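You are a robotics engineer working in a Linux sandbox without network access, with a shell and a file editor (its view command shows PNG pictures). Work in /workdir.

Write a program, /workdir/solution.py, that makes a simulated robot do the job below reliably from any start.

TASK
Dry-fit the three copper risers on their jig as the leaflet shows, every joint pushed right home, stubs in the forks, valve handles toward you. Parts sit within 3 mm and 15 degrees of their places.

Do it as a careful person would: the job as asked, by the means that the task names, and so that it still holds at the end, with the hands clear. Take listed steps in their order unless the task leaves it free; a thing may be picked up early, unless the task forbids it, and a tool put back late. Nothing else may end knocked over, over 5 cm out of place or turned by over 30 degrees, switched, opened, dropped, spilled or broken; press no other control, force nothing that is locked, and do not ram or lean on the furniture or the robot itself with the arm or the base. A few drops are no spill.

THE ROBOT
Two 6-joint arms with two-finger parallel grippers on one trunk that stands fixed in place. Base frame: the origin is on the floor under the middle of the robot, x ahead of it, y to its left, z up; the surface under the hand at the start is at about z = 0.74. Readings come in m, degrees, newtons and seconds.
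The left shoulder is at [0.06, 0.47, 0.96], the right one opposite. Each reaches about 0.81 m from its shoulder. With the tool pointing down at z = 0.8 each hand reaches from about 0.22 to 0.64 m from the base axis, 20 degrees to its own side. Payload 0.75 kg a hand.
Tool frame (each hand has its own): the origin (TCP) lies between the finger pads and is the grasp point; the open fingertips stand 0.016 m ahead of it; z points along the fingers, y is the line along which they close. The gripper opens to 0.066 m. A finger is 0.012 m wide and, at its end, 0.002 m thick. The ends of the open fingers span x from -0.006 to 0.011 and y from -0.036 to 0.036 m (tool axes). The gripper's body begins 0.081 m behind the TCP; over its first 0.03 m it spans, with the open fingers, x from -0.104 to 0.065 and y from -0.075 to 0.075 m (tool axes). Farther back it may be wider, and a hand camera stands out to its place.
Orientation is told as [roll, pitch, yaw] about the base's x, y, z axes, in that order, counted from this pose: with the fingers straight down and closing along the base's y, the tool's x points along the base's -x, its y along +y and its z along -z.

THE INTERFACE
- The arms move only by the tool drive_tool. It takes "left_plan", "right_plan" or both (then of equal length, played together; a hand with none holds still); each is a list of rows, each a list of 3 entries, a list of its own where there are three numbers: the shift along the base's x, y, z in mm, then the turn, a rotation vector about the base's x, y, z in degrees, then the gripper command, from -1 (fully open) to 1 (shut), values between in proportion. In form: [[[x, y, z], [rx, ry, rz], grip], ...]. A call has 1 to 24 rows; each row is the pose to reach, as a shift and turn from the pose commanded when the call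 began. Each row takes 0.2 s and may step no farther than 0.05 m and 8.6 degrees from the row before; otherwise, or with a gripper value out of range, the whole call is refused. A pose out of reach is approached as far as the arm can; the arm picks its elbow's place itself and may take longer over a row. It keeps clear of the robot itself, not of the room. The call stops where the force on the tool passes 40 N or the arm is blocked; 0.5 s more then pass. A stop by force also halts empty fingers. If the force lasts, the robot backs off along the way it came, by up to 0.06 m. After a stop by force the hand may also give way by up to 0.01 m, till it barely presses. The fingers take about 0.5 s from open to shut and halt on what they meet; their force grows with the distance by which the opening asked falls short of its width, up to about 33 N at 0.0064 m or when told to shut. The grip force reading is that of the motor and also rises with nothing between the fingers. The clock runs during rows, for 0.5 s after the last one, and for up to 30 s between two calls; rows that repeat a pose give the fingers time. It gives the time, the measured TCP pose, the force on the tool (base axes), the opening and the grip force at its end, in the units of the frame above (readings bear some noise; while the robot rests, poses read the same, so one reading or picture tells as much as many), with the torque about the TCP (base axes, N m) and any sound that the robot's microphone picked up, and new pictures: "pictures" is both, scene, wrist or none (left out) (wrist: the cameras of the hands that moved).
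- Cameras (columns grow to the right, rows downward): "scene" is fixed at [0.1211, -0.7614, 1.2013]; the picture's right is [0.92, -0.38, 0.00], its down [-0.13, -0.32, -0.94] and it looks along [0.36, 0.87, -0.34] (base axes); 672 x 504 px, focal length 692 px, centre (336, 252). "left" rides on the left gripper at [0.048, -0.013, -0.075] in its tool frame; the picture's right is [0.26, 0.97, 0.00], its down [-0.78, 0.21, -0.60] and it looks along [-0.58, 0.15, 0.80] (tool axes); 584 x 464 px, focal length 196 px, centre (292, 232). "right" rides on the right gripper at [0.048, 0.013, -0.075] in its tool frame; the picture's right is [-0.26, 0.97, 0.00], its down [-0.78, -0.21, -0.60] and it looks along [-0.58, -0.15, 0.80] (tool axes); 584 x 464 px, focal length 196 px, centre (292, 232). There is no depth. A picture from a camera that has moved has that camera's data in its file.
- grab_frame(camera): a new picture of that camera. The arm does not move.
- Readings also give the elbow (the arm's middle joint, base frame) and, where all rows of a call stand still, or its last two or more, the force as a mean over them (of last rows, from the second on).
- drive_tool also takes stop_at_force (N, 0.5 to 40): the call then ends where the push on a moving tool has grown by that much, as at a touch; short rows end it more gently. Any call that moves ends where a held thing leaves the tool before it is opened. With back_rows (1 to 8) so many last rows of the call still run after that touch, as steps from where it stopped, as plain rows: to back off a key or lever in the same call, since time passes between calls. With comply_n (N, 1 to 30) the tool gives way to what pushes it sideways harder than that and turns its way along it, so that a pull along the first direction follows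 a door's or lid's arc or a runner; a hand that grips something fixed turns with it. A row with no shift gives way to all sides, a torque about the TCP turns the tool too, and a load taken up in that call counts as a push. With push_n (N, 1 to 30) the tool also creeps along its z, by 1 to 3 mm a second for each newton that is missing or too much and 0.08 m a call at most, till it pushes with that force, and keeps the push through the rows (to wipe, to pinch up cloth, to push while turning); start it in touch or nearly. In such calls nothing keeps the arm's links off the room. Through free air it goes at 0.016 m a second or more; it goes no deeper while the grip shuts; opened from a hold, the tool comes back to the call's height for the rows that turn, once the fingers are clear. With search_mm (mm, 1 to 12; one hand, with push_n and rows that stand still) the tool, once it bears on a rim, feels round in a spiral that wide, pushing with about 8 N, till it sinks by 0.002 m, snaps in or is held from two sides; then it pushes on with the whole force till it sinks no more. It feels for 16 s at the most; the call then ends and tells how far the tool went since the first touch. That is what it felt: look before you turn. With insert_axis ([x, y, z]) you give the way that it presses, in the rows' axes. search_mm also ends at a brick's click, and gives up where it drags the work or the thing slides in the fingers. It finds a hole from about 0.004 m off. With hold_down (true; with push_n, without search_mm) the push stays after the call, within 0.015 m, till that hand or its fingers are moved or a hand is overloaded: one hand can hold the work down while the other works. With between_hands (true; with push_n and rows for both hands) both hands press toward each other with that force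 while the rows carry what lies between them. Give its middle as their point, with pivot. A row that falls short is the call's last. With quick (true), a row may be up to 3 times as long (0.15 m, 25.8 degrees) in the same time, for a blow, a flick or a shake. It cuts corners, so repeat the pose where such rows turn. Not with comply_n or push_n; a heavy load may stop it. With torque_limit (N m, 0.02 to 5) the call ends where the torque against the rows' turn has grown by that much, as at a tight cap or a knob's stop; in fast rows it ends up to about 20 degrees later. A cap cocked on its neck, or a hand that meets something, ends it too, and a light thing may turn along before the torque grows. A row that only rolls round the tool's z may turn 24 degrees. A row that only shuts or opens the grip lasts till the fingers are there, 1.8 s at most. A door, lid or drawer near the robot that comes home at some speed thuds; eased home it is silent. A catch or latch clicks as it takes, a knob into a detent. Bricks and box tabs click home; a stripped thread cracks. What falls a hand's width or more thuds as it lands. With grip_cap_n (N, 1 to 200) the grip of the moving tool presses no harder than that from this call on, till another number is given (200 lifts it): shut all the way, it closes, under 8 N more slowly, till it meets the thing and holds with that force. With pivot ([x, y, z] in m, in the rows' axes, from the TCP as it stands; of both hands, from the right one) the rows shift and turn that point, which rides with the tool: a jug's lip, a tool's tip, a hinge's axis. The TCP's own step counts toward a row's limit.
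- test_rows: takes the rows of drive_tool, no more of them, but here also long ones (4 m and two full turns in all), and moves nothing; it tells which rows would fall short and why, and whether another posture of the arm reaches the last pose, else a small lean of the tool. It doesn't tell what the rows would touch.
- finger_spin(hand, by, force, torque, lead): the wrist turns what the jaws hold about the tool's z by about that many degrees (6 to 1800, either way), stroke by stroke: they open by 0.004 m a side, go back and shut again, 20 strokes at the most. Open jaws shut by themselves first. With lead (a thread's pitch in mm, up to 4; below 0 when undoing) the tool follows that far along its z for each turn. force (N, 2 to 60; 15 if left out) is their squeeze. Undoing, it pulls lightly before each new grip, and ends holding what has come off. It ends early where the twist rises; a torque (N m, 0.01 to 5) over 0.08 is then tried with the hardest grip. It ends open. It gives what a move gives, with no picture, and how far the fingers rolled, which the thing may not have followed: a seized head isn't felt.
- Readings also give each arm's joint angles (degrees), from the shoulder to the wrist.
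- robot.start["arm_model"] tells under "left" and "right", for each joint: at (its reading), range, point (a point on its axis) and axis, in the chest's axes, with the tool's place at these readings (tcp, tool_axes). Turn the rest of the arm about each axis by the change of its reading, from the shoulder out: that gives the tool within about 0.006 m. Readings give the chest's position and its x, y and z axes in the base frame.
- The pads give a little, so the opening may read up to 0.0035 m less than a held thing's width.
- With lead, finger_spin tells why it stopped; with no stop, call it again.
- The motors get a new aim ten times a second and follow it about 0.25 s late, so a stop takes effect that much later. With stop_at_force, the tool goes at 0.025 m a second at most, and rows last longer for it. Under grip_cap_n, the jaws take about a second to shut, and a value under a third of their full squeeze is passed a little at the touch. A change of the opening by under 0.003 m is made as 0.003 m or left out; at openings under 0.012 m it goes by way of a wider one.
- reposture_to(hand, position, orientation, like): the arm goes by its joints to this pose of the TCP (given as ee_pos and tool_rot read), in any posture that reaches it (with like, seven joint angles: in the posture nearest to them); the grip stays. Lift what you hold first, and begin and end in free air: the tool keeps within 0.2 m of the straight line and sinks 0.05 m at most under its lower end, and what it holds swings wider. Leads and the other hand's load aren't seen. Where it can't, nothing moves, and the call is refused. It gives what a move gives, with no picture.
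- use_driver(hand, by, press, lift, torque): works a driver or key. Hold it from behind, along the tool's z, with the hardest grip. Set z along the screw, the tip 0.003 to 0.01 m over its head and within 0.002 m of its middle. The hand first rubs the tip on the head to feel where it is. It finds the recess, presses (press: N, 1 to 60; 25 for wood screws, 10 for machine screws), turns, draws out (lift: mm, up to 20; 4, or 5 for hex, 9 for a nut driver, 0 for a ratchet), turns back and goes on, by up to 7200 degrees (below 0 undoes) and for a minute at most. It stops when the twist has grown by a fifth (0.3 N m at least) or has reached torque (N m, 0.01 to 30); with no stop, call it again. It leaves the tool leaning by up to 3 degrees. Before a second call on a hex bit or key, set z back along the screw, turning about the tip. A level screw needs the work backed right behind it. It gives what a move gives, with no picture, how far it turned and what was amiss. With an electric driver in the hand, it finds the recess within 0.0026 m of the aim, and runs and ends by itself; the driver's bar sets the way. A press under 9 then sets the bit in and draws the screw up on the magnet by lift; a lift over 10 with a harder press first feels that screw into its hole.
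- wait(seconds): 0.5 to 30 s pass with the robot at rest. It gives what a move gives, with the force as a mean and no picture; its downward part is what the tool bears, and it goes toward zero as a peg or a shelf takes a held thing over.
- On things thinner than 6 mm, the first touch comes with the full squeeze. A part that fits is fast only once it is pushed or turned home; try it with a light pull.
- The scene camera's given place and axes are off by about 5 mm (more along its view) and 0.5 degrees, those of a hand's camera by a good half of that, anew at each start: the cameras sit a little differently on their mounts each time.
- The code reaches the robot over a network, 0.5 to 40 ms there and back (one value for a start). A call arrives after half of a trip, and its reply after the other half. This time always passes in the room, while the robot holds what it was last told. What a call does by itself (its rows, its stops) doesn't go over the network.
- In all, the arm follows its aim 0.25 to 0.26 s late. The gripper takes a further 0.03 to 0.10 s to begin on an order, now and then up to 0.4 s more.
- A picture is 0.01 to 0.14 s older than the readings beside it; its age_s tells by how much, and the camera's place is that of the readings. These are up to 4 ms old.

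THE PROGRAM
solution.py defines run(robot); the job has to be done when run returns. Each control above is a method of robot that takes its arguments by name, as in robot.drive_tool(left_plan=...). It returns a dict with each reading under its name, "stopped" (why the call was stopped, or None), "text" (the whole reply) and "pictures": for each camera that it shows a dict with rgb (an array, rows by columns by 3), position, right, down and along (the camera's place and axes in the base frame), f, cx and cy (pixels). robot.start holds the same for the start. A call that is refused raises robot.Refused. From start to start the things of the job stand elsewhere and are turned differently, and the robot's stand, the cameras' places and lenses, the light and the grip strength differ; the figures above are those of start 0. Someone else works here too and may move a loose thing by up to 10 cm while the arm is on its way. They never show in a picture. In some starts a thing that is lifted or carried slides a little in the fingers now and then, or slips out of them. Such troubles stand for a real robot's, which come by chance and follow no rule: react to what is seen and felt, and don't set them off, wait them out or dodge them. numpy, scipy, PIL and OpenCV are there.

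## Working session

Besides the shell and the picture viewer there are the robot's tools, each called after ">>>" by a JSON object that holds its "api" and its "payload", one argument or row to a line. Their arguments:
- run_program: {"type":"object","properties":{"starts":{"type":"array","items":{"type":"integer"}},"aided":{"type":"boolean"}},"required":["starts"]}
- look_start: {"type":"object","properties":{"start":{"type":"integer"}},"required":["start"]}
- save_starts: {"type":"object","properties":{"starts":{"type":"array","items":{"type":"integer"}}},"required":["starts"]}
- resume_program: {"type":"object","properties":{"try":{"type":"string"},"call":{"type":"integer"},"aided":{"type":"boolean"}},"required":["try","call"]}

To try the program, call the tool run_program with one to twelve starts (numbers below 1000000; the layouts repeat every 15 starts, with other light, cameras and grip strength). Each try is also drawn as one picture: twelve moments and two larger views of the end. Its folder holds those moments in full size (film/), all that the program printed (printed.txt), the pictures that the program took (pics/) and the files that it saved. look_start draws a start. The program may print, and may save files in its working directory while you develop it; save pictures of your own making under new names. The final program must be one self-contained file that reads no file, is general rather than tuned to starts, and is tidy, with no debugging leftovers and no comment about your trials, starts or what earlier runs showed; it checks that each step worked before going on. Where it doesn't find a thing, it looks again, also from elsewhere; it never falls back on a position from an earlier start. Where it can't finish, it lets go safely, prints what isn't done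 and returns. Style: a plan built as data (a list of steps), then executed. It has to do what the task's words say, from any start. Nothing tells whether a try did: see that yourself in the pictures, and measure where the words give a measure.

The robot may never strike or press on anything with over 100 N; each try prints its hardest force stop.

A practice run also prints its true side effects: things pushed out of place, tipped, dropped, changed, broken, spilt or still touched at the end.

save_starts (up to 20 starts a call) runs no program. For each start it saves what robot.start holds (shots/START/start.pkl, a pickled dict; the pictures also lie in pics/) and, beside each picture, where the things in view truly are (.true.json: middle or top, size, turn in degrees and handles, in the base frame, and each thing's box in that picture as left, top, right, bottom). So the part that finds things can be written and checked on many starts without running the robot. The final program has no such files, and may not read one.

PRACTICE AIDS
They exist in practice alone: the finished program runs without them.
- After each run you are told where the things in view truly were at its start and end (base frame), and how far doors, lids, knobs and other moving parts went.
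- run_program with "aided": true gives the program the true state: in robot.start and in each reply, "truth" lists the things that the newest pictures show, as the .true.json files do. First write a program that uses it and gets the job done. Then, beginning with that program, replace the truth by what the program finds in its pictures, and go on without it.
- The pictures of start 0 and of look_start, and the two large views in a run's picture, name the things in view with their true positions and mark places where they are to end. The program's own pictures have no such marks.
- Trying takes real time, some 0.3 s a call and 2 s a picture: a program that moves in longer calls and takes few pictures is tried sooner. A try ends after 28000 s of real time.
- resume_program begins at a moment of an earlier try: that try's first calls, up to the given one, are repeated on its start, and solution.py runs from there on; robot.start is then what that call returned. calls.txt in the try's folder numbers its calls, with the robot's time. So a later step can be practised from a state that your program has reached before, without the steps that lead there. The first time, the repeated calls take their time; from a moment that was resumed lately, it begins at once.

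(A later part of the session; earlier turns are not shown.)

```bash
cd /workdir && sed -n 1,400p src/h_work.py
```

```text
# ---------------------------------------------------------------- handling parts

class Handler(Planner):
    """Takes loose parts and sets them down."""

    def sights(self, arm, part):
        """Correct a resting part's place by a look from close by. Tells whether it is there."""
        view = self.look(arm)
        share = fit([view], opaque(self.things()), {part: on_bench(part, 3)}, shaky=(0.01, 0.01))[part]
        return share > 0.35 and view.mat_share(part) < 0.3

    def approach(self, arm, visit):
        """Bring the open hand to where it starts in on a part."""
        self.park(self.other(arm))
        self.set_jaws(arm, visit.opening)
        self.errand = arm, visit.tool
        self.go(arm, arm.solve(visit.tool @ shift(-BACK_OFF * Z)))

    def bring(self, arm, visit):
        """Bring the held part to where its way in begins."""
        self.errand = arm, visit.tool
        self.go(arm, arm.solve(shift(visit.way[-1]) @ visit.pose @ inv(arm.grip)))

    def headroom(self, tool, opening):
        """How far the gripper is above the bench."""
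        return lowest((inv(self.bench) @ tool)[None], opening)[0]

    def grip(self, arm, part, grasp, tool):
        """Shut the jaws on a part and check its width. A finger that meets the bench is kept lightly on it meanwhile."""
        width, room = part.shape.grasps.width[grasp], self.headroom(tool, arm.opening)
        clear = shift((MM - room) * Z) @ tool if room < 0 else tool
        self.slide(arm, clear)
        self.settle(arm, clear, np.zeros(3), tool[:3, 2], 1.2 * MM, 1.5 * MM)
        if room < 0:
            self.push(arm, tool, Z, 1.5)
            self.set_jaws(arm, width + 4 * MM)
        self.set_jaws(arm, 0)
        if abs(arm.width - width) > 4.5 * MM:
            self.let_go(arm, width)
            raise Lost(part)
        arm.held, arm.grasp, arm.grip = part, grasp, inv(part.shape.grasps.tool[grasp])
        arm.gauge, arm.bias = arm.width, np.eye(4)

    def let_go(self, arm, width=0):
        arm.held = None
        self.ease(arm)
        self.set_jaws(arm, min(max(arm.width + 2 * MM, width) + GAPE, OPEN))
        self.slide(arm, arm.pose() @ shift(-BACK_OFF * Z))

    def take(self, part, move):
        arm, visit = move.arm, move.visits[0]
        part.T = visit.pose
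        self.approach(arm, visit)
        if not self.sights(arm, part):
            if part not in self.confirmed:
                raise Lost(part)
            part.T = visit.pose
        self.grip(arm, part, move.grasp, part.T @ inv(visit.pose) @ visit.tool)
        self.slide(arm, shift(visit.way[-1]) @ arm.pose())

    def in_grip(self, arm, doubt):
        """The spread of a held part. A cap is too short to show its tilt, and too light to turn in the jaws."""
        tool, degrees = arm.pose(), 0.5 if arm.held.name == "cap" else np.multiply((2, 3, 2), doubt)
        return spread(tool[:3, :3], np.multiply((2, 1, 2), doubt), degrees, tool[:3, 3] - arm.held.T[:3, 3])

    def set_down(self, arm, visit):
        """Lower the held part till it bears lightly on the bench, and leave it there."""
        part, tool = arm.held, visit.pose @ inv(arm.grip)
        self.bring(arm, visit)
        self.slide(arm, shift(5 * MM * Z) @ tool)
        self.push(arm, shift(-min(self.headroom(tool, 0), 2.5 * MM) * Z) @ tool, Z, 1.5)
        rest = shift((part.middle - apply(visit.pose, part.shape.middle)) * (1, 1, 0)) @ visit.pose
        self.let_go(arm)
        part.T = rest

    def stow(self, arm):
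        """Set the held part down anywhere, as it is held."""
        merit = np.where(np.arange(len(arm.held.shape.grasps)) == arm.grasp, 0, np.inf)
        moves = [move for stage in self.stages(arm.held) if (move := choose_grasp([arm], [stage], merit))]
        if not moves:
            raise Trouble(f"there is no place to set the {arm.held.name} down")
        self.set_down(arm, min(moves, key=lambda move: move.cost).visits[0])

    def unblocked(self, part, move, chosen=(), visits=()):
        """The part and its move, or those of a part that has to be moved out of the way first."""
        chosen, visits = [*chosen, part], [*visits, *move.visits]
        for thing in (thing for visit in move.visits for thing in visit.blockers if thing not in chosen):
            if clearing := self.staging(thing, self.last_use(thing), shunned=visits):
                return self.unblocked(thing, clearing, chosen, visits)
        return part, move

    def carry(self, part, move):
        self.take(part, move)
        self.set_down(move.arm, move.visits[1])

    def fetch(self, step):
        """Get a part for a step into a hand, held as the joint needs it. Gives the hand's move."""
        for _ in range(8):
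            self.take_stock()
            wanted, move, direct = self.next_move(step)
            part, move = self.unblocked(wanted, move)
            if direct and part is wanted:
                self.take(part, move)
                return move
            self.carry(part, move)
        raise Trouble(f"the {step.part} does not come to hand")

    def make_room(self):
        """Move the parts that the risers would shut in to where they stay in reach."""
        for wanted in [part for part in self.loose if self.crowds_jig(part)]:
            while self.crowds_jig(wanted) and self.shut_in(wanted) and (move := self.staging(wanted, self.last_use(wanted))):
                self.carry(*self.unblocked(wanted, move))


# ---------------------------------------------------------------- making joints

GAP, FORK, ROUNDS = 4 * MM, 48 * MM, 45
ROCKING = ((0, 0), (2.5, 1), (-2.5, -1), (0, 2), (2.5, -2), (-2.5, 2), (0, -2), (2.5, 1), (-2.5, -1))
# How far a stub is left pushed back (mm) and dipped (degrees). An elbow is too light to hold its stub up unless it leans back.
POISE = {"cold": (1, 1), "hot": (1, 1), "return": (2.7, 1.5)}
STIR = (0.5, 0.7, 0.7, 0.7, 0.5)
SPIRAL = (*np.linspace(0.5, 2.2, 13), 1.6, 0.8)


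def apart(T, seat):
    """How far a part's end is out from its seat, and how far aside."""
    x, y, z = (inv(seat) @ T)[:3, 3]
    return z, np.hypot(x, y)


def progress(part, seat):
    out, aside = apart(part.T, seat)
    sunk = depth(part.name) - out
    return "entered" if sunk > 2.5 * MM and aside < max(3.5 * MM, 0.7 * sunk) else "outside"


def across(T):
    """The level direction across a level part: a turn about it lifts the part's outer end."""
    return unit(np.cross(T[:3, 2], Z))


def shows_bore(view, T):
    """Whether a picture shows a stub's dark bore where a cap at T has its face."""
    face, side = (view.pixels(apply(T, ring(radius * MM, z * MM))) for radius, z in ((2, 14), (6, 4)))
    return (unit(view.eye - T[:3, 3]) @ T[:3, 2] > 0.25 and sample(view.unscreened, face).all()
            and sample(view.rgb, face).mean() < 0.22 * sample(view.rgb, side).mean())


class Fitter(Handler):
    """Joins a held part to its riser under the other hand's camera."""

    def side_view(self, arm, place, heights, eyes, things, screens, nearest, slant=0.15):
        """Bring a camera to where it sees a part at some heights from the side, across the lines of sight from other eyes."""
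        probes = apply(place, np.vstack([ring(9 * MM, z) for z in heights]))
        sights = unit(np.reshape(eyes, (-1, 3)) - probes.mean(0))
        self.go(arm, *viewpoints(arm, probes, things, screens, lambda way: 4 * (way @ place[:3, 2] - slant) ** 2
                                 + 4 * ((way @ sights.T) ** 2).sum(1), (nearest, 0.3)))

    def watch(self, arm, step, visit, spent=()):
        """Post the other hand's camera at a joint, clear of all that the holding hand is to do there."""
        part, seat = arm.held, visit.pose
        tool = seat @ inv(arm.grip)
        stops = [arm.things(arm.solve(T)) for T in (shift(visit.way[1]) @ tool, tool, tool @ shift(-BACK_OFF * Z))]
        self.side_view(self.other(arm), seat, (6 * MM, 24 * MM), [apply(tool, EYE), *spent],
                       self.things() + sum(stops, arm.things()) + [Thing(part.name, part.shape, seat)],
                       opaque(self.things(part, self.mounted[step.below])) + stops[0], 0.09)

    def on_riser(self, key, doubt):
        """Put a mounted part at its place, to be fitted from there. Gives its spread, with `doubt` along x, y and z."""
        part = self.mounted[key]
        part.T = self.places[key]
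        if part.name == "flange":
            return spread(np.eye(3), 0.3, 0.2)
        spin = 0.1 if part.shape.spins_freely(part.T) else 4
        return spread(np.eye(3), doubt, (2, 3, spin), part.middle - part.T[:3, 3])

    def measure(self, arm, step, pose, doubt):
        """Fit the held part and the one that takes it in both cameras. Gives the seat, as the holding arm counts it."""
        part, base = arm.held, self.mounted[step.below]
        views = [self.look(arm), self.look(self.other(arm))]
        loose = {base: self.on_riser(step.below, (3.5 if is_level(pose) else 1.5, 1.5, 1)), part: self.in_grip(arm, doubt)}
        believed = views[0].T
        views[0].T = twisted(believed, 0.6 * twist_between(believed, inv(arm.bias) @ believed))
        part.T = views[0].T @ inv(believed) @ part.T
        shares = fit(views, opaque(self.things()), loose, [thing for thing in self.landmarks if thing is not base])
        socket = base.T @ outlet(step.base, step.part)
        if step.part == "cap" and progress(part, socket) == "entered":
            part.T = frame(swing(part.T[:3, 2], socket[:3, 2]) @ part.T[:3, :3], apply(socket, apart(part.T, socket)[0] * Z))
            shares |= fit(views, opaque(self.things()), {part: spread(part.T[:3, :3], (0.4, 0.4, 2), 1.5)}, shaky=(0.01, 0.01))
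        arm.bias = believed @ inv(views[0].T)
        part.T = arm.bias @ part.T
        arm.grip = inv(arm.pose()) @ part.T
        if shares[base] < 0.35 or shares[part] < 0.3:
            return None
        mouth, axis = apply(socket, depth(step.part) * Z), pose[:3, 2]
        if step.part == "long tube":
            fork = apply(self.places[step.riser, "flange"], -FORK * X)
            axis = unit(unit((fork - mouth) * (1, 1, 0)) + 2 * DEG * Z)
        elif step.part == "cap":
            axis = base.T[:3, 2]
        return arm.bias @ frame(swing(pose[:3, 2], axis) @ pose[:3, :3], mouth - depth(step.part) * axis)

    def hover(self, arm, seat, out, lift=0):
        """Hold the part so far out from its seat."""
        T = shift(lift * Z) @ seat @ shift(out * Z) @ inv(arm.grip)
        if norm(twist_between(arm.pose(), T) / np.repeat((10 * MM, 4 * DEG), 3)) > 1:
            self.slide(arm, T, 6 * MM)
        self.settle(arm, T, arm.grip[:3, 3], seat[:3, 2], 1.2 * MM, 2 * MM)
        if norm((arm.held.T - T @ arm.grip)[:3, 3]) > 6 * MM:
            self.ease(arm)
            raise Trouble("something is in the way at the joint")

    def advance(self, arm, seat, out, force, radii=()):
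        """Push the held part on till it is so far out from its seat. Tells how far out it is."""
        self.push(arm, seat @ shift(out * Z) @ inv(arm.grip), seat[:3, 2], force, radii)
        return apart(arm.held.T, seat)[0]

    def peck(self, arm, seat, place, firm):
        """Try the part in the mouth; on a firm mouth, feel round for it. Tells whether it seems to have gone in."""
        mouth = depth(arm.held.name)
        plunge = max(6 * MM - apart(place, seat)[0], 3.5 * MM) if is_level(seat) else (2 if firm else 4.5) * MM
        self.hover(arm, seat, mouth + GAP)
        out = self.advance(arm, seat, mouth - min(plunge, 6 * MM), 0.5)
        if firm and out > mouth - 2.5 * MM:
            out = self.advance(arm, seat, mouth - 2 * MM, 2.5, SPIRAL)
        return out < mouth - 2.5 * MM

    def press_down(self, arm, step, seat, place):
        """Push an entered part, and all under it, to the bottom of their sockets."""
        seat = seat @ shift(min(apart(place, seat)[0] + MM, 0) * Z)
        if self.advance(arm, seat, MM, 2, STIR) < 6 * MM:
            self.advance(arm, seat, -0.5 * MM, 5, STIR)
        self.lay(arm, step, place)

    def press_in(self, arm, step, place):
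        """Rock an entered stub or cap in by short steps till the riser, leaning back, yields no more; then right the riser."""
        side, pitch = across(place), 0.5 if step.part == "cap" else 3
        out, drift, stalls = apart(arm.held.T, place)[0], 0, 0
        for yaw, nod in ROCKING:
            line = twisted(place, np.r_[-drift * side, (yaw * Z + (pitch + nod) * side) * DEG])
            self.advance(arm, line, out - 3.5 * MM, 2.5, STIR)
            before, out = out, apart(arm.held.T, place)[0]
            drift = np.clip(drift + 0.5 * (arm.held.T - place)[:3, 3] @ side, -3 * MM, 3 * MM)
            stalls = (stalls + 1) * (before - out < 0.8 * MM)
            if out < -6 * MM or stalls > 2 * (out > -3.5 * MM):
                break
        self.lay(arm, step, place, max(out + 4 * MM, 0))

    def lay(self, arm, step, place, out=0):
        """Hold an entered part at ease, in line with its place, and so right the riser. A level one stays so far out."""
        if is_level(place):
            lean, dip = POISE[step.riser]
            fork = place[:3, 3] - place[:3, 2] * (place[:3, 2] @ (place - arm.bias @ self.jig.T)[:3, 3] - FORK)
            rest = frame(from_rotvec(-dip * DEG * across(place)), fork) @ shift(-fork) @ place @ shift((out - lean * MM) * Z)
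        else:
            rest = place @ shift(apart(arm.held.T, place)[0] * Z)
        for _ in range(3):
            self.slide(arm, rest @ inv(arm.grip), 3 * MM, free=False)
            if norm((arm.held.T - rest)[:3, 3]) < MM:
                return

    def join(self, arm, step, visit, doubt):
        """Measure and act by turns till the held part is pressed home. When that drags on, watch from elsewhere.

        Tells how the part was last seen: home, entered or outside.
        """
        mouth, level, state = depth(step.part), is_level(visit.pose), progress(arm.held, visit.pose)
        rest, skew, spent, stale, presses, watches, setbacks = None, np.zeros(3), [], np.inf, 0, 0, 0
        for left in reversed(range(ROUNDS)):
            if setbacks > 7:
                break
            try:
                if stale > 6 and watches < 6:
                    watches, doubt = watches + 1, max(doubt, 1.5)
                    self.watch(arm, step, visit, spent)
                    spent, stale = spent[-1:] + [self.other(arm).camera()[:3, 3]], 0
                seat = self.measure(arm, step, visit.pose, doubt)
                if seat is None:
                    doubt, stale, setbacks = 3, stale + 4, setbacks + 1
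                    continue
                (out, aside), place, state = apart(arm.held.T, seat), arm.bias @ visit.pose, progress(arm.held, seat)
                doubt, stale, setbacks = 1, stale + 1, max(setbacks - 0.5, 0)
                if state == "entered" and presses and out < 1.5 * MM:
                    if level or apart(arm.held.T, place)[1] > MM:
                        self.lay(arm, step, place)
                    return "home"
                if not left or state == "entered" and presses > 5:
                    break
                if state == "entered" and (presses != 2 or step.part != "long tube"):
                    presses, stale = presses + 1, stale - (not presses)
                    if level:
                        self.press_in(arm, step, place)
                    else:
                        self.press_down(arm, step, seat if rest is None else rest, place)
                elif out < mouth + MM:
                    miss = np.cross(np.cross(seat[:3, 2], (arm.held.T - seat)[:3, 3]), seat[:3, 2]) * (1, 1, 0)
                    skew = np.clip(skew - 0.5 * miss * (aside < 2 * MM), -MM, MM)
                    self.hover(arm, seat if rest is None else rest, mouth + GAP)
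                elif aside > 2.5 * MM or out > mouth + 2.5 * GAP:
                    if step.part == "long tube" and aside > 10 * MM:
                        self.hover(arm, seat, mouth + GAP, 17 * MM)
                    self.hover(arm, seat, mouth + GAP)
                else:
                    rest, presses = seat, 0
                    any(self.peck(arm, shift(skew) @ seat, place, step.base == "flange") for _ in range(1 if level else 3))
            except Trouble as trouble:
                if not arm.holds():
                    raise
                print(f"Trouble: {trouble}.")
                setbacks += 2.5
        return state

    def withdraw(self, arm, visit):
        """Draw the held part out of its joint, and out of the fork."""
        if apart(arm.held.T, visit.pose)[1] < 15 * MM:
            for offset in visit.way[1:]:
                self.slide(arm, shift(offset) @ visit.pose @ inv(arm.grip), 6 * MM, free=False)

    def fault(self, step, views):
        """Fit a mounted part and the one that takes it. Tells whether it is gone, amiss, or a cap that has slid out; else None."""
        part, base, place = self.mounted[step.key], self.mounted[step.below], self.places[step.key]
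        loose = {base: self.on_riser(step.below, (1.5, 1.5, 1)), part: self.on_riser(step.key, 1.5 + np.abs(place[:3, 2]))}
        share = 1
        for _ in range(3):
            if share < 0.5:
                part.T = base.T @ outlet(step.base, step.part)
            share = fit(views, opaque(self.things()), loose, [thing for thing in self.landmarks if thing is not base])[part]
        if step.part == "cap" and any(shows_bore(view, part.T) for view in views):
            return "gone"
        if share < (0.35 if step.part == "cap" else 0.42):
            part.T = place
            return "amiss"
        if step.part == "cap" and apart(part.T, place)[0] > 1.6 * MM:
            return "out"
        turned = 0 if part.shape.round else abs(twist_between(place, part.T)[5])
        astray = norm(part.middle - apply(place, part.shape.middle))
        if (apart(part.T, base.T @ outlet(step.base, step.part))[0] > 2.2 * MM or astray > (2.6 if step.part == "cap" else 2.2) * MM
                or turned > (8 if "valve" in part.name else 4) * DEG):
            return "amiss"
        return None

    def look_over(self, step):
        """New pictures of a mounted part's joint, one from each hand."""
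        part, views = self.mounted[step.key], []
        for arm in self.arms:
            self.park(self.other(arm))
            self.side_view(arm, self.places[step.key], (6 * MM, 24 * MM, 2 * part.shape.middle[2]), [view.eye for view in views],
                           self.things(), opaque(self.things(part, self.mounted[step.below])), 0.12,
                           0.6 if step.part == "cap" and not views else 0.15)
            views.append(self.look(arm))
        return views

    def fasten(self, arm, step, visit, doubt=1.5):
        """Join the held part and let go of it. Tells whether it is seen to sit right.

        When joining fails, a part that may be in its joint is left there. Another is drawn back.
        """
        part, state = arm.held, None
        with suppress(Trouble):
            state = self.join(arm, step, visit, doubt)
            if state == "outside":
                self.withdraw(arm, visit)
        if state == "outside" and progress(part, visit.pose) == "outside":
            raise Unjoined(f"the {step} does not go in")
        self.loose.remove(part)
        self.mounted[step.key] = part
        self.let_go(arm)
        return state == "home" and not self.fault(step, [self.look(arm), self.look(self.other(arm))])

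    def fingering(self, cap):
        """The arm and the tool frame that best put the edge of the shut fingertips on a cap's face."""
        R = leaning(*np.radians(grid((-20, 0, 20), (50, 60, 70), (0, 180))))
        inward = -cap.T[:3, 2] @ R
        edges = FINGERTIP + 5 * MM * np.sign(inward * X)
        tools = frame(R, apply(cap.T, TOPS["cap"] * MM * Z)) @ shift(-edges)
        options = []
        for arm in self.arms:
            q = arm.solve(tools)
            room = clearance(arm.movers(np.nan_to_num(q), 0), self.things(cap), 10 * MM)
            costs = strain(q) + 3 * angle_between(inward, Z) ** 2 + 9 * (1 - room / (10 * MM))
            options += [(costs.min(), arm, tools[costs.argmin()])] if costs.min() < 9 else []
        if not options:
            raise Trouble("no hand can get at a cap's face")
        return min(options, key=lambda option: option[0])[1:]

    def push_home(self, step):
        """Push a cap and its stub back home with the shut fingertips, in short steps, till the pictures show them there."""
        cap, place = self.mounted[step.key], self.places[step.key]
        (arm, tool), axis = self.fingering(cap), place[:3, 2]
        self.park(*self.arms)
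        self.set_jaws(arm, 0)
        self.go(arm, arm.solve(shift(25 * MM * axis) @ tool))
        pushing = arm.things(arm.solve(tool))
        self.side_view(self.other(arm), place, (0, 14 * MM), [apply(tool, EYE)], self.things() + arm.things() + pushing,
                       opaque(self.things(cap, self.mounted[step.below])) + pushing, 0.09)
        gap, least = 5 * MM, -apart(cap.T, place)[0] - 5 * MM
        self.slide(arm, shift(gap * axis) @ tool, 6 * MM)
        while gap > least:
```

```bash
cd /workdir && sed -n 400,560p src/h_work.py
```

```text
        while gap > least:
            self.fault(step, [self.look(arm), self.look(self.other(arm))])
            if apart(cap.T, place)[0] < 0.8 * MM:
                break
            gap -= 1.2 * MM
            self.push(arm, shift(gap * axis) @ tool, axis, 0.5)
        self.slide(arm, shift(25 * MM * axis) @ arm.pose(), 6 * MM)


# ---------------------------------------------------------------- the whole job

TRIES = {"survey": 3, "tow": 8, "make_room": 15, "mount": 8, "review": 8, "refit": 3, "nudge": 3}


class Job(Fitter):
    """Works through the agenda. A task may give further tasks, which are done before the rest."""

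    def tow(self):
        """Draw a standing valve that no hand can take to where one can, by a tube put into its socket."""
        valve = next((part for part in self.loose if "valve" in part.name and not is_level(part.T)
                      and not choose_grasp(self.arms, [self.source(part)], part.shape.carrying)), None)
        if not valve:
            return []
        step = Step("tow bar", "bench", valve.name)
        self.places |= {step.below: valve.T, step.key: valve.T @ outlet(step.base, step.part)}
        tube, move, haul = self.towing(valve, step)
        part, move = self.unblocked(tube, move)
        if part is not tube:
            self.carry(part, move)
            return [("tow",)]
        arm, visit = move.arm, move.visits[1]
        self.take(tube, move)
        self.bring(arm, visit)
        self.mounted[step.below] = valve
        try:
            if self.join(arm, step, visit, 1.5) != "outside":
                self.park(self.other(arm))
                self.slide(arm, shift(2.5 * MM * Z) @ arm.pose(), 3 * MM)
                self.slide(arm, shift(haul) @ arm.pose(), 4 * MM, free=False)
                valve.T = shift(haul) @ valve.T
            self.slide(arm, shift(28 * MM * Z) @ arm.pose(), 4 * MM, free=False)
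        finally:
            del self.mounted[step.below]
        self.recover(Lost(valve))
        return [("tow",)]

    def mount(self, step):
        if step.key in self.mounted:
            return [("review", step)]
        move = self.fetch(step)
        self.bring(move.arm, move.visits[1])
        return [] if self.fasten(move.arm, step, move.visits[1]) else [("review", step)]

    def remount(self, step):
        self.mounted.pop(step.key, None)
        return reviews(*step.below) + [("mount", step), ("review", step)]

    def review(self, step):
        """Look at a mounted part anew. A fault counts when two pairs of pictures show it."""
        faults = []
        while step.key in self.mounted and len(set(faults)) == len(faults):
            faults.append(self.fault(step, self.look_over(step)))
            if not faults[-1]:
                return []
        if step.key not in self.mounted or faults[-1] == "gone":
            return self.remount(step)
        return [("nudge" if faults[-1] == "out" else "refit", step)]

    def nudge(self, step):
        """Push a cap home, and see that the riser's top has stayed put."""
        self.push_home(step)
        return reviews(step.riser, *["arrester"] * ((step.riser, "arrester") in self.mounted), "cap")

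    def refit(self, step):
        """Take hold of a mounted part again and seat it."""
        if step.key not in self.mounted:
            return self.remount(step)
        part = self.mounted[step.key]
        move = choose_grasp(self.arms, [self.target(part, step)], part.shape.joining)
        if not move:
            raise Trouble(f"no hand can get at the {step}")
        arm, visit = move.arm, move.visits[0]
        self.approach(arm, visit)
        try:
            self.grip(arm, part, move.grasp, part.T @ inv(self.places[step.key]) @ visit.tool)
        except Lost:
            return self.remount(step)
        self.loose.append(self.mounted.pop(step.key))
        self.fasten(arm, step, visit, 3)
        return [("review", step)]

    def recover(self, trouble):
        """Note a snag, empty the hands, and look for the parts whose places are no longer known."""
        if self.errand:
            self.snags.append(self.errand)
        lost = [trouble.part] if isinstance(trouble, Lost) and trouble.part in self.loose else []
        for arm in self.arms:
            if arm.held and not arm.holds():
                lost.append(arm.held)
                arm.held = None
        self.loose = [part for part in self.loose if part not in lost]
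        for arm in self.arms:
            if arm.held:
                self.stow(arm)
        if lost or isinstance(trouble, Missing):
            self.search(near=lost[0].middle if lost else None)
            self.confirmed = [part for part in self.loose for old in lost if norm(part.middle - old.middle) < 8 * MM]

    def work(self, agenda):
        """Do the tasks in turn, recovering and trying again when one goes wrong. Gives those that are not done."""
        agenda, tried, skipped, trouble = list(agenda), Counter(), [], None
        while agenda:
            task = action, *steps = agenda[0]
            tried[task] += 1
            if tried[task] > TRIES[action]:
                if action in ("survey", "mount"):
                    break
                del agenda[0]
                skipped += [task] if steps else []
                continue
            try:
                if trouble:
                    self.recover(trouble)
                self.errand = None
                agenda[:1], trouble = getattr(self, action)(*steps) or [], None
            except Trouble as new:
                print(f"Trouble: {new}.")
                trouble = new
                if isinstance(trouble, Unjoined):
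                    agenda[:0] = reviews(*steps[0].below)
                elif isinstance(trouble, (Lost, Missing)) and steps:
                    agenda[:0] = [("make_room",)]
        return skipped + agenda

    def leave(self):
        """Set down what is held, and bring both hands clear of the work."""
        for _ in range(4):
            try:
                self.recover(None)
                return self.park(*self.arms)
            except Trouble as trouble:
                print(f"Trouble: {trouble}.")


def run(robot):
    job = Job(robot)
    undone = job.work(AGENDA)
    job.leave()
    for task in undone:
        print("Not done:", *task)
    if not undone:
        print("All three risers are fitted and checked.")
```

```bash
cd /workdir && cat src/c_arms.py && cat dev/trial.py && cat tmp/p2.py && cat dev/ghost.py
```

```text
# ---------------------------------------------------------------- driving soft joints

STIFFNESS = np.array([95.0, 265, 300, 67, 120, 30])
FRICTION = np.radians([0.26, 0.09, 0.36, 0.08, 0.06, 0.27])
GEAR_LOSS = np.array([0, 0.53, 0, 0, 0, 0])
MOMENTS = (4.8, 2.7, 0.57)
NUDGE = np.radians([0, 0, 0, 0, 0, 2.0])
PARK = np.radians([0, -20, 100, 0, 80, 0])


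class Arm:
    """One arm. `q` is where its joints truly stand, `aim` what the robot has been told, as it counts them."""

    def __init__(self, name, reading):
        self.name, self.sign = name, 1 if name == "right" else -1
        self.shoulder = np.array([0.06, -0.47 * self.sign, 0.96])
        self.offset, self.mount, self.excess = np.zeros((3, 6))
        self.opening, self.gauge, self.held, self.grip, self.grasp, self.bias = OPEN, OPEN, None, None, None, np.eye(4)
        self.read(reading)
        self.guess_aim()
        picture = reading["pictures"][name]
        axes = Rotation.from_matrix(np.array([picture[key] for key in ("right", "down", "along")]).T).as_matrix()
        self.lens = inv(self.read_pose) @ frame(axes, picture["position"])

    def read(self, reading):
        def get(key):
            return np.array(reading[f"{self.name}_{key}"], float)

        coarse = np.radians(get("joint angles"))[[0, 1, 3, 4, 5, 6]] * [self.sign, 1, 1, self.sign, 1, self.sign]
        R = Rotation.from_euler("xyz", get("tool_rot"), degrees=True).as_matrix() @ leaning(0, 0, 0)
        self.read_pose = frame(R, get("ee_pos"))
        self.counted = coarse
        J = self.jacobian(coarse) / np.array([0.1 * MM] * 3 + [0.04 * DEG] * 3)[:, None]
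        miss = twist_between(self.pose(coarse), self.read_pose) / np.array([0.1 * MM] * 3 + [0.04 * DEG] * 3)
        self.counted = coarse + np.linalg.solve(J.T @ J + np.eye(6) / (0.04 * DEG) ** 2, J.T @ miss)
        self.width = float(get("width"))
        if self.held:
            self.held.T = self.pose() @ self.grip

    def guess_aim(self):
        """Reckon from the readings what the robot aims at: at the start, and after it has stopped a call."""
        self.aim, self.journeys = self.counted - 0.8 * self.sag(self.counted), 0

    def learn(self, overshoot, far):
        """A move through free air has overshot its goal. The mean over long moves tells how far off the aim was guessed."""
        self.journeys += far
        drift = far * overshoot / (self.journeys + 1)
        self.aim = self.aim + drift
        self.excess = np.clip(self.excess + 0.35 * np.clip(overshoot - drift, -0.6 * DEG, 0.6 * DEG), -DEG, DEG)

    @property
    def q(self):
        return self.counted + self.offset

    def holds(self):
        """Whether the jaws are still kept apart by the part they took."""
        return bool(self.held) and self.width > 0.5 * self.gauge

    def pose(self, q=None):
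        return chain(self.shoulder, self.q if q is None else q)[0]

    def camera(self, q=None):
        return self.pose(q) @ twisted(self.lens, self.mount)

    def movers(self, q, opening, load=True):
        """The shapes of forearm, gripper and load, with their frames in the postures q."""
        T, points, axes = chain(self.shoulder, q)
        along, across = axes[..., 3, :], axes[..., 4, :]
        forearm = frame(np.stack([along, across, np.cross(along, across)], -1), points[..., 3, :])
        return hand(T, opening) + [(FOREARM, forearm)] + ([(self.held.shape, T @ self.grip)] if load and self.held else [])

    def things(self, q=None):
        return [Thing(self.name, shape, T) for shape, T in self.movers(self.q if q is None else q, self.width, False)]

    def solve(self, T):
        return inverse(self.shoulder, T)

    def jacobian(self, q, point=(0, 0, 0)):
        T, points, axes = chain(self.shoulder, q)
        return np.vstack([np.cross(axes, apply(T, point) - points).T, axes.T])

    def sag(self, q):
        """How far the arm's weight bends each joint."""
        T, points, axes = chain(self.shoulder, q)
        links = (points[..., 2, :] - points[..., 1, :], points[..., 3, :] - points[..., 2, :], T[..., :3, 2])
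        return sum(moment * (axes * np.cross(unit(link), -Z)[..., None, :]).sum(-1) * (np.arange(6) < joints)
                   for link, moment, joints in zip(links, MOMENTS, (2, 3, 6))) / STIFFNESS

    def friction(self, q):
        """How far each joint's aim has to lead it before it moves."""
        return FRICTION + GEAR_LOSS * np.abs(self.sag(q))

    def line(self, T):
        """Postures along the straight line to the tool frame T."""
        A = self.pose()
        x = twist_between(A, T)
        n = int(max(norm(x[:3]) / (8 * MM), norm(x[3:]) / (4 * DEG))) + 1
        path = self.solve(np.array([twisted(A, x * (i + 1) / n) for i in range(n)]))
        if not np.abs(np.diff(np.vstack([self.q, path]), axis=0)).max() < 45 * DEG:
            raise Trouble(f"the {self.name} arm cannot follow a straight line there")
        return path

    def trim(self, start, T, point, axis, slack):
        """A posture close by that puts a point of the tool as T does. Stiff joints stay put where they can."""
        across = np.eye(3) - np.outer(axis, axis)
        W = block_diag(across / (0.25 * MM) + np.outer(axis, axis) / slack, (across + 0.25 * np.outer(axis, axis)) / DEG)
        options = []
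        for moving in itertools.product((False, True), repeat=3):
            q, use = start.copy(), np.array(moving + (True,) * 3)
            for _ in range(3):
                A = self.pose(q)
                miss = W @ np.r_[apply(T, point) - apply(A, point), twist_between(A, T)[3:]]
                J = (W @ self.jacobian(q, point))[:, use]
                damping = 1 / (8 * DEG) ** 2
                step = np.linalg.solve(J.T @ J + damping * np.eye(use.sum()), J.T @ miss + damping * (start - q)[use])
                q[use] += step
            options.append((((miss - J @ step) ** 2).sum() + np.dot(moving, (1, 1, 2.5)), q))
        return min(options, key=lambda option: option[0])[1]

    def paced(self, path, pace):
        """Postures along a path, one for each row, that ease in and out."""
        knots = np.vstack([self.q, path])
        count = (np.abs(np.diff(knots, axis=0)).max(1) / (2 * DEG)).astype(int) + 1
        fine = np.vstack([knots[:1]] + [np.linspace(a, b, n + 1)[1:] for a, b, n in zip(knots, knots[1:], count)])
        T = self.pose(fine)
        steps = np.max([norm(np.diff(T[:, :3, 3], axis=0)) / pace,
                        norm(to_rotvec(T[1:, :3, :3] @ np.swapaxes(T[:-1, :3, :3], 1, 2))) / min(7 * DEG, pace / 0.15),
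                        np.abs(np.diff(fine, axis=0)).max(1) / (10 * DEG)], axis=0)
        s = np.r_[0, np.cumsum(steps + 1e-9)]
        n = int(s[-1] + min(s[-1], 1)) + 1
        speed = np.minimum(np.minimum(np.arange(1, n + 1) / 1.5, np.arange(n, 0, -1) / 2.5), 1)
        at = np.cumsum(speed) / speed.sum() * s[-1]
        return np.stack([np.interp(at, s, column) for column in fine.T], 1)

    def schedule(self, path, pace, push=None):
        """Aims that make the joints follow a path against their friction, and then exert a push or come to ease."""
        rows, slow = self.paced(path, pace), pace < 20 * MM
        driven = np.abs(rows - self.q).max(0) > 0.02 * DEG
        self.excess *= np.exp(-np.abs(rows - self.q).max() / (30 * DEG))
        lead = self.aim + self.sag(self.counted) - self.counted
        friction, aims = self.friction(rows[-1]), []
        ease = ~driven * np.clip(lead + self.excess, -friction - 0.1 * DEG, friction + 0.1 * DEG) - self.excess
        if push is not None:
            ease = ease + self.jacobian(rows[-1], push[1])[:3].T @ push[0] / STIFFNESS

        def add(q, way, rate, until=np.inf):
            nonlocal lead
            while True:
                gap = ease + friction * way * driven - lead
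                lead = lead + gap / max(1, np.abs(gap).max() / rate)
                aims.append(q - self.offset - self.sag(q - self.offset) + lead)
                if np.abs(gap).max() - rate <= until:
                    return

        way = np.sign(rows[0] - self.q)
        if slow and driven[1:3].any():
            add(self.q, way, 0.5 * DEG, 0.2 * DEG)
        for before, q in zip([self.q, *rows], rows):
            way = np.where(np.abs(q - before) > 1e-5, np.sign(q - before), way)
            add(q, way, 0.8 * DEG)
        if driven[:3].any():
            add(rows[-1], way, 0.5 * DEG, 0)
        if push is None:
            for nudge in (1, -1, 0):
                add(rows[-1], 0, 0.35 * DEG)
                aims[-1] += slow * nudge * NUDGE
        return np.array(aims), driven

    def stir(self, q, point, axis, radii):
        """Changes of aim that circle a point of the tool round an axis, by the joints that move easily."""
        J, ease = self.jacobian(q, point), np.array([0.25, 0, 0, 1, 1, 1])
        A = np.vstack([np.linalg.svd(axis[None])[2][1:] @ J[:3], 0.3 * axis @ J[:3], 0.02 * J[3:]]) * ease
        phase = np.arange(len(radii)) + RNG.uniform(0, 2 * np.pi)
        circle = np.c_[np.cos(phase), np.sin(phase)] * np.array(radii)[:, None] * MM
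        changes = ease * (np.linalg.solve(A.T @ A + 0.015 ** 2 * np.eye(6), A.T)[:, :2] @ circle.T).T
        return changes + (ease > 0) * np.clip(3 * np.diff(changes, axis=0, prepend=0), -FRICTION, FRICTION)


class Body:
    """Both arms, and the calls that move them."""

    def __init__(self, robot):
        self.robot = robot
        self.left, self.right = self.arms = [Arm(name, robot.start) for name in ("left", "right")]

    def other(self, arm):
        return self.left if arm is self.right else self.right

    def play(self, aims):
        """Send rows of aims to the robot."""
        count = max(map(len, aims.values()))
        for first in range(0, count, 24):
            plans, ends = {}, {}
            for arm, rows in aims.items():
                rows = rows[np.minimum(np.arange(first, min(first + 24, count)), len(rows) - 1)]
                ends[arm], twists = rows[-1].copy(), [twist_between(arm.pose(arm.aim), T) for T in arm.pose(rows)]
                plans[arm.name + "_plan"] = [[(x[:3] / MM).tolist(), (x[3:] / DEG).tolist(), 1 - 2 * arm.opening / OPEN]
                                             for x in twists]
            try:
                reply = self.robot.drive_tool(**plans)
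            except self.robot.Refused as refusal:
                raise Trouble(f"the robot refuses a move ({refusal})") from None
            for arm in self.arms:
                arm.aim = ends.get(arm, arm.aim)
                arm.read(reply)
            stop = reply["stopped"] or next((key for key in reply if "out of reach" in key), None)
            if stop:
                for arm in aims:
                    arm.guess_aim()
                raise Trouble(stop)
            if any(arm.held and not arm.holds() for arm in aims):
                raise Trouble("a part has slipped from the fingers")

    def move(self, paths, pace=30 * MM, free=True):
        """Follow joint paths at `pace` per row."""
        plans, starts = {arm: arm.schedule(path, pace) for arm, path in paths.items()}, {arm: arm.q for arm in paths}
        self.play({arm: aims for arm, (aims, _) in plans.items()})
        for arm, path in paths.items() if free else ():
            arm.learn(plans[arm][1] * (arm.q - np.atleast_2d(path)[-1]), np.abs(arm.q - starts[arm]).max() > 30 * DEG)

    def slide(self, arm, T, pace=12 * MM, free=True):
        self.move({arm: arm.line(T)}, pace, free)

    def settle(self, arm, T, point, axis, within, slack):
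        """Trim the arm till a point of the tool is where T puts it, `within` across an axis and `slack` along it."""
        for _ in range(4):
            miss, askew = apply(T, point) - apply(arm.pose(), point), norm(twist_between(arm.pose(), T)[3:])
            if norm(np.cross(miss, axis)) < within and abs(miss @ axis) < slack and askew < 3 * DEG:
                return
            self.move({arm: arm.trim(arm.q, T, point, axis, slack)}, 4 * MM)

    def push(self, arm, T, axis, force, radii=()):
        """Move the held part, or the fingertips, against an axis to where the tool frame T puts it, add a force, then stir."""
        tip = arm.grip[:3, 3] if arm.held else FINGERTIP
        end = arm.trim(arm.q, T, tip, axis, 0.5 * MM)
        aims = arm.schedule([end], 2.5 * MM, (-force * axis, tip))[0]
        self.play({arm: np.vstack([aims, aims[-1] + arm.stir(end, tip, axis, (*radii, 0))])})

    def ease(self, arm):
        """Take the load off the joints where they stand."""
        self.play({arm: np.linspace(arm.aim, arm.counted - arm.sag(arm.counted), 4)[1:]})

    def set_jaws(self, arm, opening):
        arm.opening = opening
        self.play({arm: np.tile(arm.aim, (2, 1))})
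from rig import *
import glob,copy,resource
TN={'medium cut':'medium tube','long cut':'long tube','short cut':'short tube','tee':'tee','elbow':'elbow','end cap':'cap','red-':'red valve','blue-':'blue valve','arrester':'arrester'}
def kind_of(t): return next((v for k,v in TN.items() if k in t['name']),t['name'])
def fact(t): c=np.array(t['centre'])*1e3; return f"{kind_of(t)[:4]}({c[0]:.0f},{c[1]:.0f},{c[2]:.0f} t{t['tilt']} y{t['yaw']:.0f})"
def facts(j,riser):
    p=j.places[riser,'flange'][:3,3]
    return ' '.join(fact(t) for t in sorted(j.robot.seen,key=lambda t:t['centre'][2]) if abs(t['centre'][1]-p[1])<.025 and abs(t['centre'][0]-p[0]+.05)<.09 and t['centre'][2]>.785)
def near(j,p):
    T=[t for t in j.robot.seen if kind_of(t)==p.name]
    return fact(min(T,key=lambda t:norm(np.array(t['centre'])-p.middle))) if T else ''
def off(j,key):
    p=j.mounted[key]; P=j.places[key]; d=(p.middle-apply(P,p.shape.middle))/MM; w=twist_between(P,p.T)[3:]/DEG
    return f"{key[1][:4]}[{d[0]:.1f} {d[1]:.1f} {d[2]:.1f}|{w[0]:.0f} {w[1]:.0f} {w[2]:.0f}]"
def wrap(name,before=None,after=None):
    f=getattr(Job,name)
    def g(j,*a,**k):
        if before: before(j,*a,**k)
        r=f(j,*a,**k)
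        if after: after(j,r,*a,**k)
        return r
    setattr(Job,name,g)
LAST={}
_fit=sol.fit
def fit(views,things,loose,*a,**k):
    who=sys._getframe(1).f_code.co_name
    if who in('measure','sights','fault') and len(loose)+(who=='sights')>1:
        s=LAST['spy']; V=[copy.copy(v) for v in views]
        for v in V: v.rgb=cv2.imencode('.png',v.rgb,[cv2.IMWRITE_PNG_COMPRESSION,1])[1]; v.arm=None
        os.makedirs('fits',exist_ok=True); os.path.exists(f'fits/{s.n:04d}_{who}.pkl') or dump((V,things,loose,a,k,s.seen),f'fits/{s.n:04d}_{who}.pkl')
    r=_fit(views,things,loose,*a,**k); LAST.update(views=views,things=list(things)+[t for t in loose if t not in things],shares={**LAST['shares'],**r} if who=='measure' and len(loose)==1 else r); return r
sol.fit=fit
def snap(j,tag,P,size=150):
    V=LAST['views']; sheet([crop(v,LAST['things'],P,size,3) for v in V[:4]],min(len(V),4),f'{j.robot.n:04d}_{tag}.jpg')
def sh(): return ' '.join(f'{x:.2f}' for x in LAST['shares'].values())
def m_after(j,seat,arm,step,pose,doubt):
    part=arm.held; b=(apply(arm.bias,part.T[:3,3])-part.T[:3,3])/MM
    x=None if seat is None else (inv(frame(swing(Z,seat[:3,2]),seat[:3,3]))@part.T)
    G=part.shape.grasps.tool[arm.grasp]; s=twist_between(inv(G),arm.grip)
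    j.robot.say('  meas',None if x is None else f'{(x[:3,3]/MM).round(1)} tilt {angle_between(x[:3,2],Z)/DEG:.0f}',sh(),'bias',b.round(1),'slip',(s[:3]/MM).round(1),(s[3:]/DEG).round(),off(j,(step.riser,step.base)),facts(j,step.riser))
    T=part.T; part.T=inv(arm.bias)@T; snap(j,'m',pose[:3,3]); part.T=T
wrap('measure',after=m_after)
wrap('advance',after=lambda j,r,arm,seat,out,force,radii=():j.robot.say(f'     push to {out/MM:.1f} {force}N -> {r/MM:.1f} aside {apart(arm.held.T,seat)[1]/MM:.1f}',j.robot.last[arm.name+'_wrist_force']))
wrap('hover',after=lambda j,r,arm,seat,out,lift=0:j.robot.say('     hover',(np.array(apart(arm.held.T,shift(lift*Z)@seat))/MM).round(1)))
wrap('lay',after=lambda j,r,arm,step,place,out=0:j.robot.say('     lay',((arm.held.T-place)[:3,3]/MM).round(1)))
wrap('take',before=lambda j,part,m:j.robot.say('take',told(j,part,m)),after=lambda j,r,part,m:j.robot.say('  width',m.arm.width))
def s_before(j,arm,part): LAST['was']=part.T
def s_after(j,r,arm,part):
    d=twist_between(LAST['was'],part.T); j.robot.say('  sight',r,sh(),(d[:3]/MM).round(1),(d[3:]/DEG).round(),(part.middle/MM).round(1),near(j,part)); snap(j,'s',part.middle,200)
wrap('sights',s_before,s_after)
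wrap('set_down',after=lambda j,r,arm,v:j.robot.say('  set down'))
wrap('recover',before=lambda j,t:j.robot.say('RECOVER',t,t and [f.name for f in traceback.extract_tb(t.__traceback__) if f.name!='g']),after=lambda j,r,t:checkpoint(j,f'recovered, missing {j.missing()}'))
def w_after(j,r,arm,step,visit,spent=()):
    w=j.other(arm).camera()[:3,3]-visit.pose[:3,3]; w0=apply(visit.tool,EYE)-visit.pose[:3,3]
    j.robot.say(f'  watch d{norm(w)/MM:.0f} axis{angle_between(w,visit.pose[:3,2])/DEG:.0f} own{angle_between(w,w0)/DEG:.0f}')
wrap('watch',after=w_after)
def g_after(j,r,step,views):
    p,b=j.mounted[step.key],j.mounted[step.below]
    j.robot.say('  fault',r,sh(),off(j,step.below),off(j,step.key),f'rel {apart(p.T,b.T@outlet(step.base,step.part))[0]/MM:.1f}',facts(j,step.riser)); snap(j,'g',p.middle,220)
wrap('fault',after=g_after)
def checkpoint(j,tag): dump(j,f'cp{j.robot.n:04d}.pkl'); j.robot.say('==',tag,f'clock {j.robot.last["clock"]:.0f} cpu {time.process_time():.0f} mem {resource.getrusage(0).ru_maxrss//1000}')
for a in ('mount','refit','review','nudge'): wrap(a,after=lambda j,r,step,a=a:checkpoint(j,f'{a} {step.riser} {step.part} -> {[t[0] for t in r]}'))
wrap('fingering',after=lambda j,r,cap:j.robot.say('finger',r[0].name,tool(r[1])))
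wrap('survey',after=lambda j,r:checkpoint(j,f'survey jig {j.jig.T[:3,3]/MM} missing {j.missing()}'))
wrap('search',after=lambda j,r,*a,**k:j.robot.say('search done, missing',j.missing(),[f'{p.name[:4]}{(p.middle/MM).round().astype(int).tolist()}' for p in j.loose]))
def finish(j,agenda):
    undone=j.work(agenda); j.leave(); undone=[' '.join(map(str,t)) for t in undone]; j.robot.say('UNDONE',undone); print('undone',len(undone),undone[:3])
def rest_of(j): return [t for t in AGENDA[3:] if t[0]!='mount' or t[1].key not in j.mounted]
def trial(robot,body,cp=None):
    s=LAST['spy']=Spy(robot)
    if cp: j=load(cp,s); s.n=int(cp[-8:-4]); j.__dict__.setdefault('confirmed',[]); j.__dict__.setdefault('snags',[]); j.errand=None
    else: j=Job(s)
    try: body(j)
    except Exception: s.say(traceback.format_exc()); checkpoint(j,'crash')
    finally: s.close()
import sys; sys.path.insert(0,'/workdir/dev')
from ghost import *
for n in map(int,sys.argv[1:]):
    j=worldn(n); ghostly(j); print('LAYOUT',n,j.jig.T[:2,3]); t0=t=time.process_time()
    while j.tow(): pass
    j.make_room(); print(f'  room {time.process_time()-t:.1f}s')
    for step in PLAN:
        if step==PLAN[6]: t=time.process_time(); j.make_room(); print(f'  room2 {time.process_time()-t:.1f}s')
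        for k in range(3):
            t=time.process_time()
            try: j.mount(step); print('  ',step.riser,step.part,f'{time.process_time()-t:.1f}s',flush=True); break
            except Trouble as e:
                print('  TROUBLE',step,e,traceback.format_exc().count('\n'),[f.name for f in traceback.extract_tb(e.__traceback__)],flush=True)
                dump((j.arms,j.loose,j.mounted),f'/workdir/tmp/tr{n}.pkl')
                j.snags.append(j.errand)
                for a in j.arms:
                    if a.held: a.held.T=j.bench@shift((-.2,0,0))@a.held.shape.rests[0]; a.held=None
                    a.counted=PARK-a.offset
        else: j.mounted[step.key]=Thing(step.part,KINDS[step.part],j.places[step.key])
    pickle.dump(j.posts,open(f'/workdir/tmp/posts{n}.pkl','wb')); print('DONE',n,f'cpu {time.process_time()-t0:.0f} sim {j.rows*.2:.0f}',dict(j.routes))
from rig import *
def worldn(n):
    "a planner with the parts found in layout n"
    j0,V,P,T=load(f'/workdir/tmp/sv{n}.pkl'); w=load(f'/workdir/tmp/w{n}.pkl')
    j=Job.__new__(Job); j.arms=w.arms; j.left,j.right=w.arms; j.mounted={}; j.places={}; j.furnish(w.jig.T,P); j.loose=w.parts; j.snags=[]; j.vanished=[]; j.confirmed=[]; j.errand=None
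    for a in j.arms: a.bias=np.eye(4); a.grasp=None; a.journeys=9; a.excess=np.zeros(6); a.__dict__.pop('friction',None)
    if n==1:
        k=KINDS['blue valve']; j.loose.append(Thing('blue valve',k,j.bench@frame(turn(2,1.),(-.264,.27,0))@k.rests[0]))
    return j
def ghostly(j):
    j.rows=0; j.posts=[]
    def move(paths,pace=30*MM,free=True):
        for a,p in paths.items():
            j.rows+=len(a.schedule(np.atleast_2d(p),pace)[0])+2.5
            a.counted=np.atleast_2d(p)[-1]-a.offset; a.aim=a.counted-a.sag(a.counted)
            if a.held: a.held.T=a.pose()@a.grip
    def jaws(a,o): a.opening=o; a.width=o if o else j.w-.002
    grip=j.grip
    def g(arm,part,grasp,tool): j.w=part.shape.grasps.width[grasp]; grip(arm,part,grasp,tool); part.T=arm.pose()@arm.grip
    def join(arm,step,visit,doubt):
        t=time.process_time(); j.watch(arm,step,visit); o=j.other(arm); w=o.camera()[:3,3]-visit.pose[:3,3]; w0=arm.camera()[:3,3]-visit.pose[:3,3]
        print(f'      watch d{norm(w)/MM:.0f} axis{angle_between(w,visit.pose[:3,2])/DEG:.0f} own{angle_between(w,w0)/DEG:.0f} {time.process_time()-t:.1f}s')
        j.slide(arm,shift(visit.way[1])@visit.tool); j.slide(arm,visit.tool); j.posts.append((step,arm.name,arm.q,arm.grip,visit.pose)); print('      q',(arm.q/DEG).round()); return "home"
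    j.recover=lambda t:[j.stow(a) for a in j.arms if a.held]; j.move=move; j.ease=lambda a:None; j.push=lambda a,T,*x:j.slide(a,T); j.set_jaws=jaws; j.look=lambda a:None; j.sights=lambda *a:True; j.grip=g; j.join=join; j.fault=lambda *a:None; j.confirmed=[]; j.snags=[]; j.errand=None
    sol.fit=lambda *a,**k:None
    rt=sol.__dict__.setdefault('route0',sol.route); j.routes=Counter()
    def route(arm,goal,things,berth):
        t=time.process_time(); p=rt(arm,goal,things,berth); j.routes[round(berth/MM),p is not None]+=1; j.routes['t']+=time.process_time()-t; return p
    sol.route=route
    take=j.take
    def tk(part,m): print('    take',told(j,part,m),flush=True); take(part,m)
    j.take=tk
```

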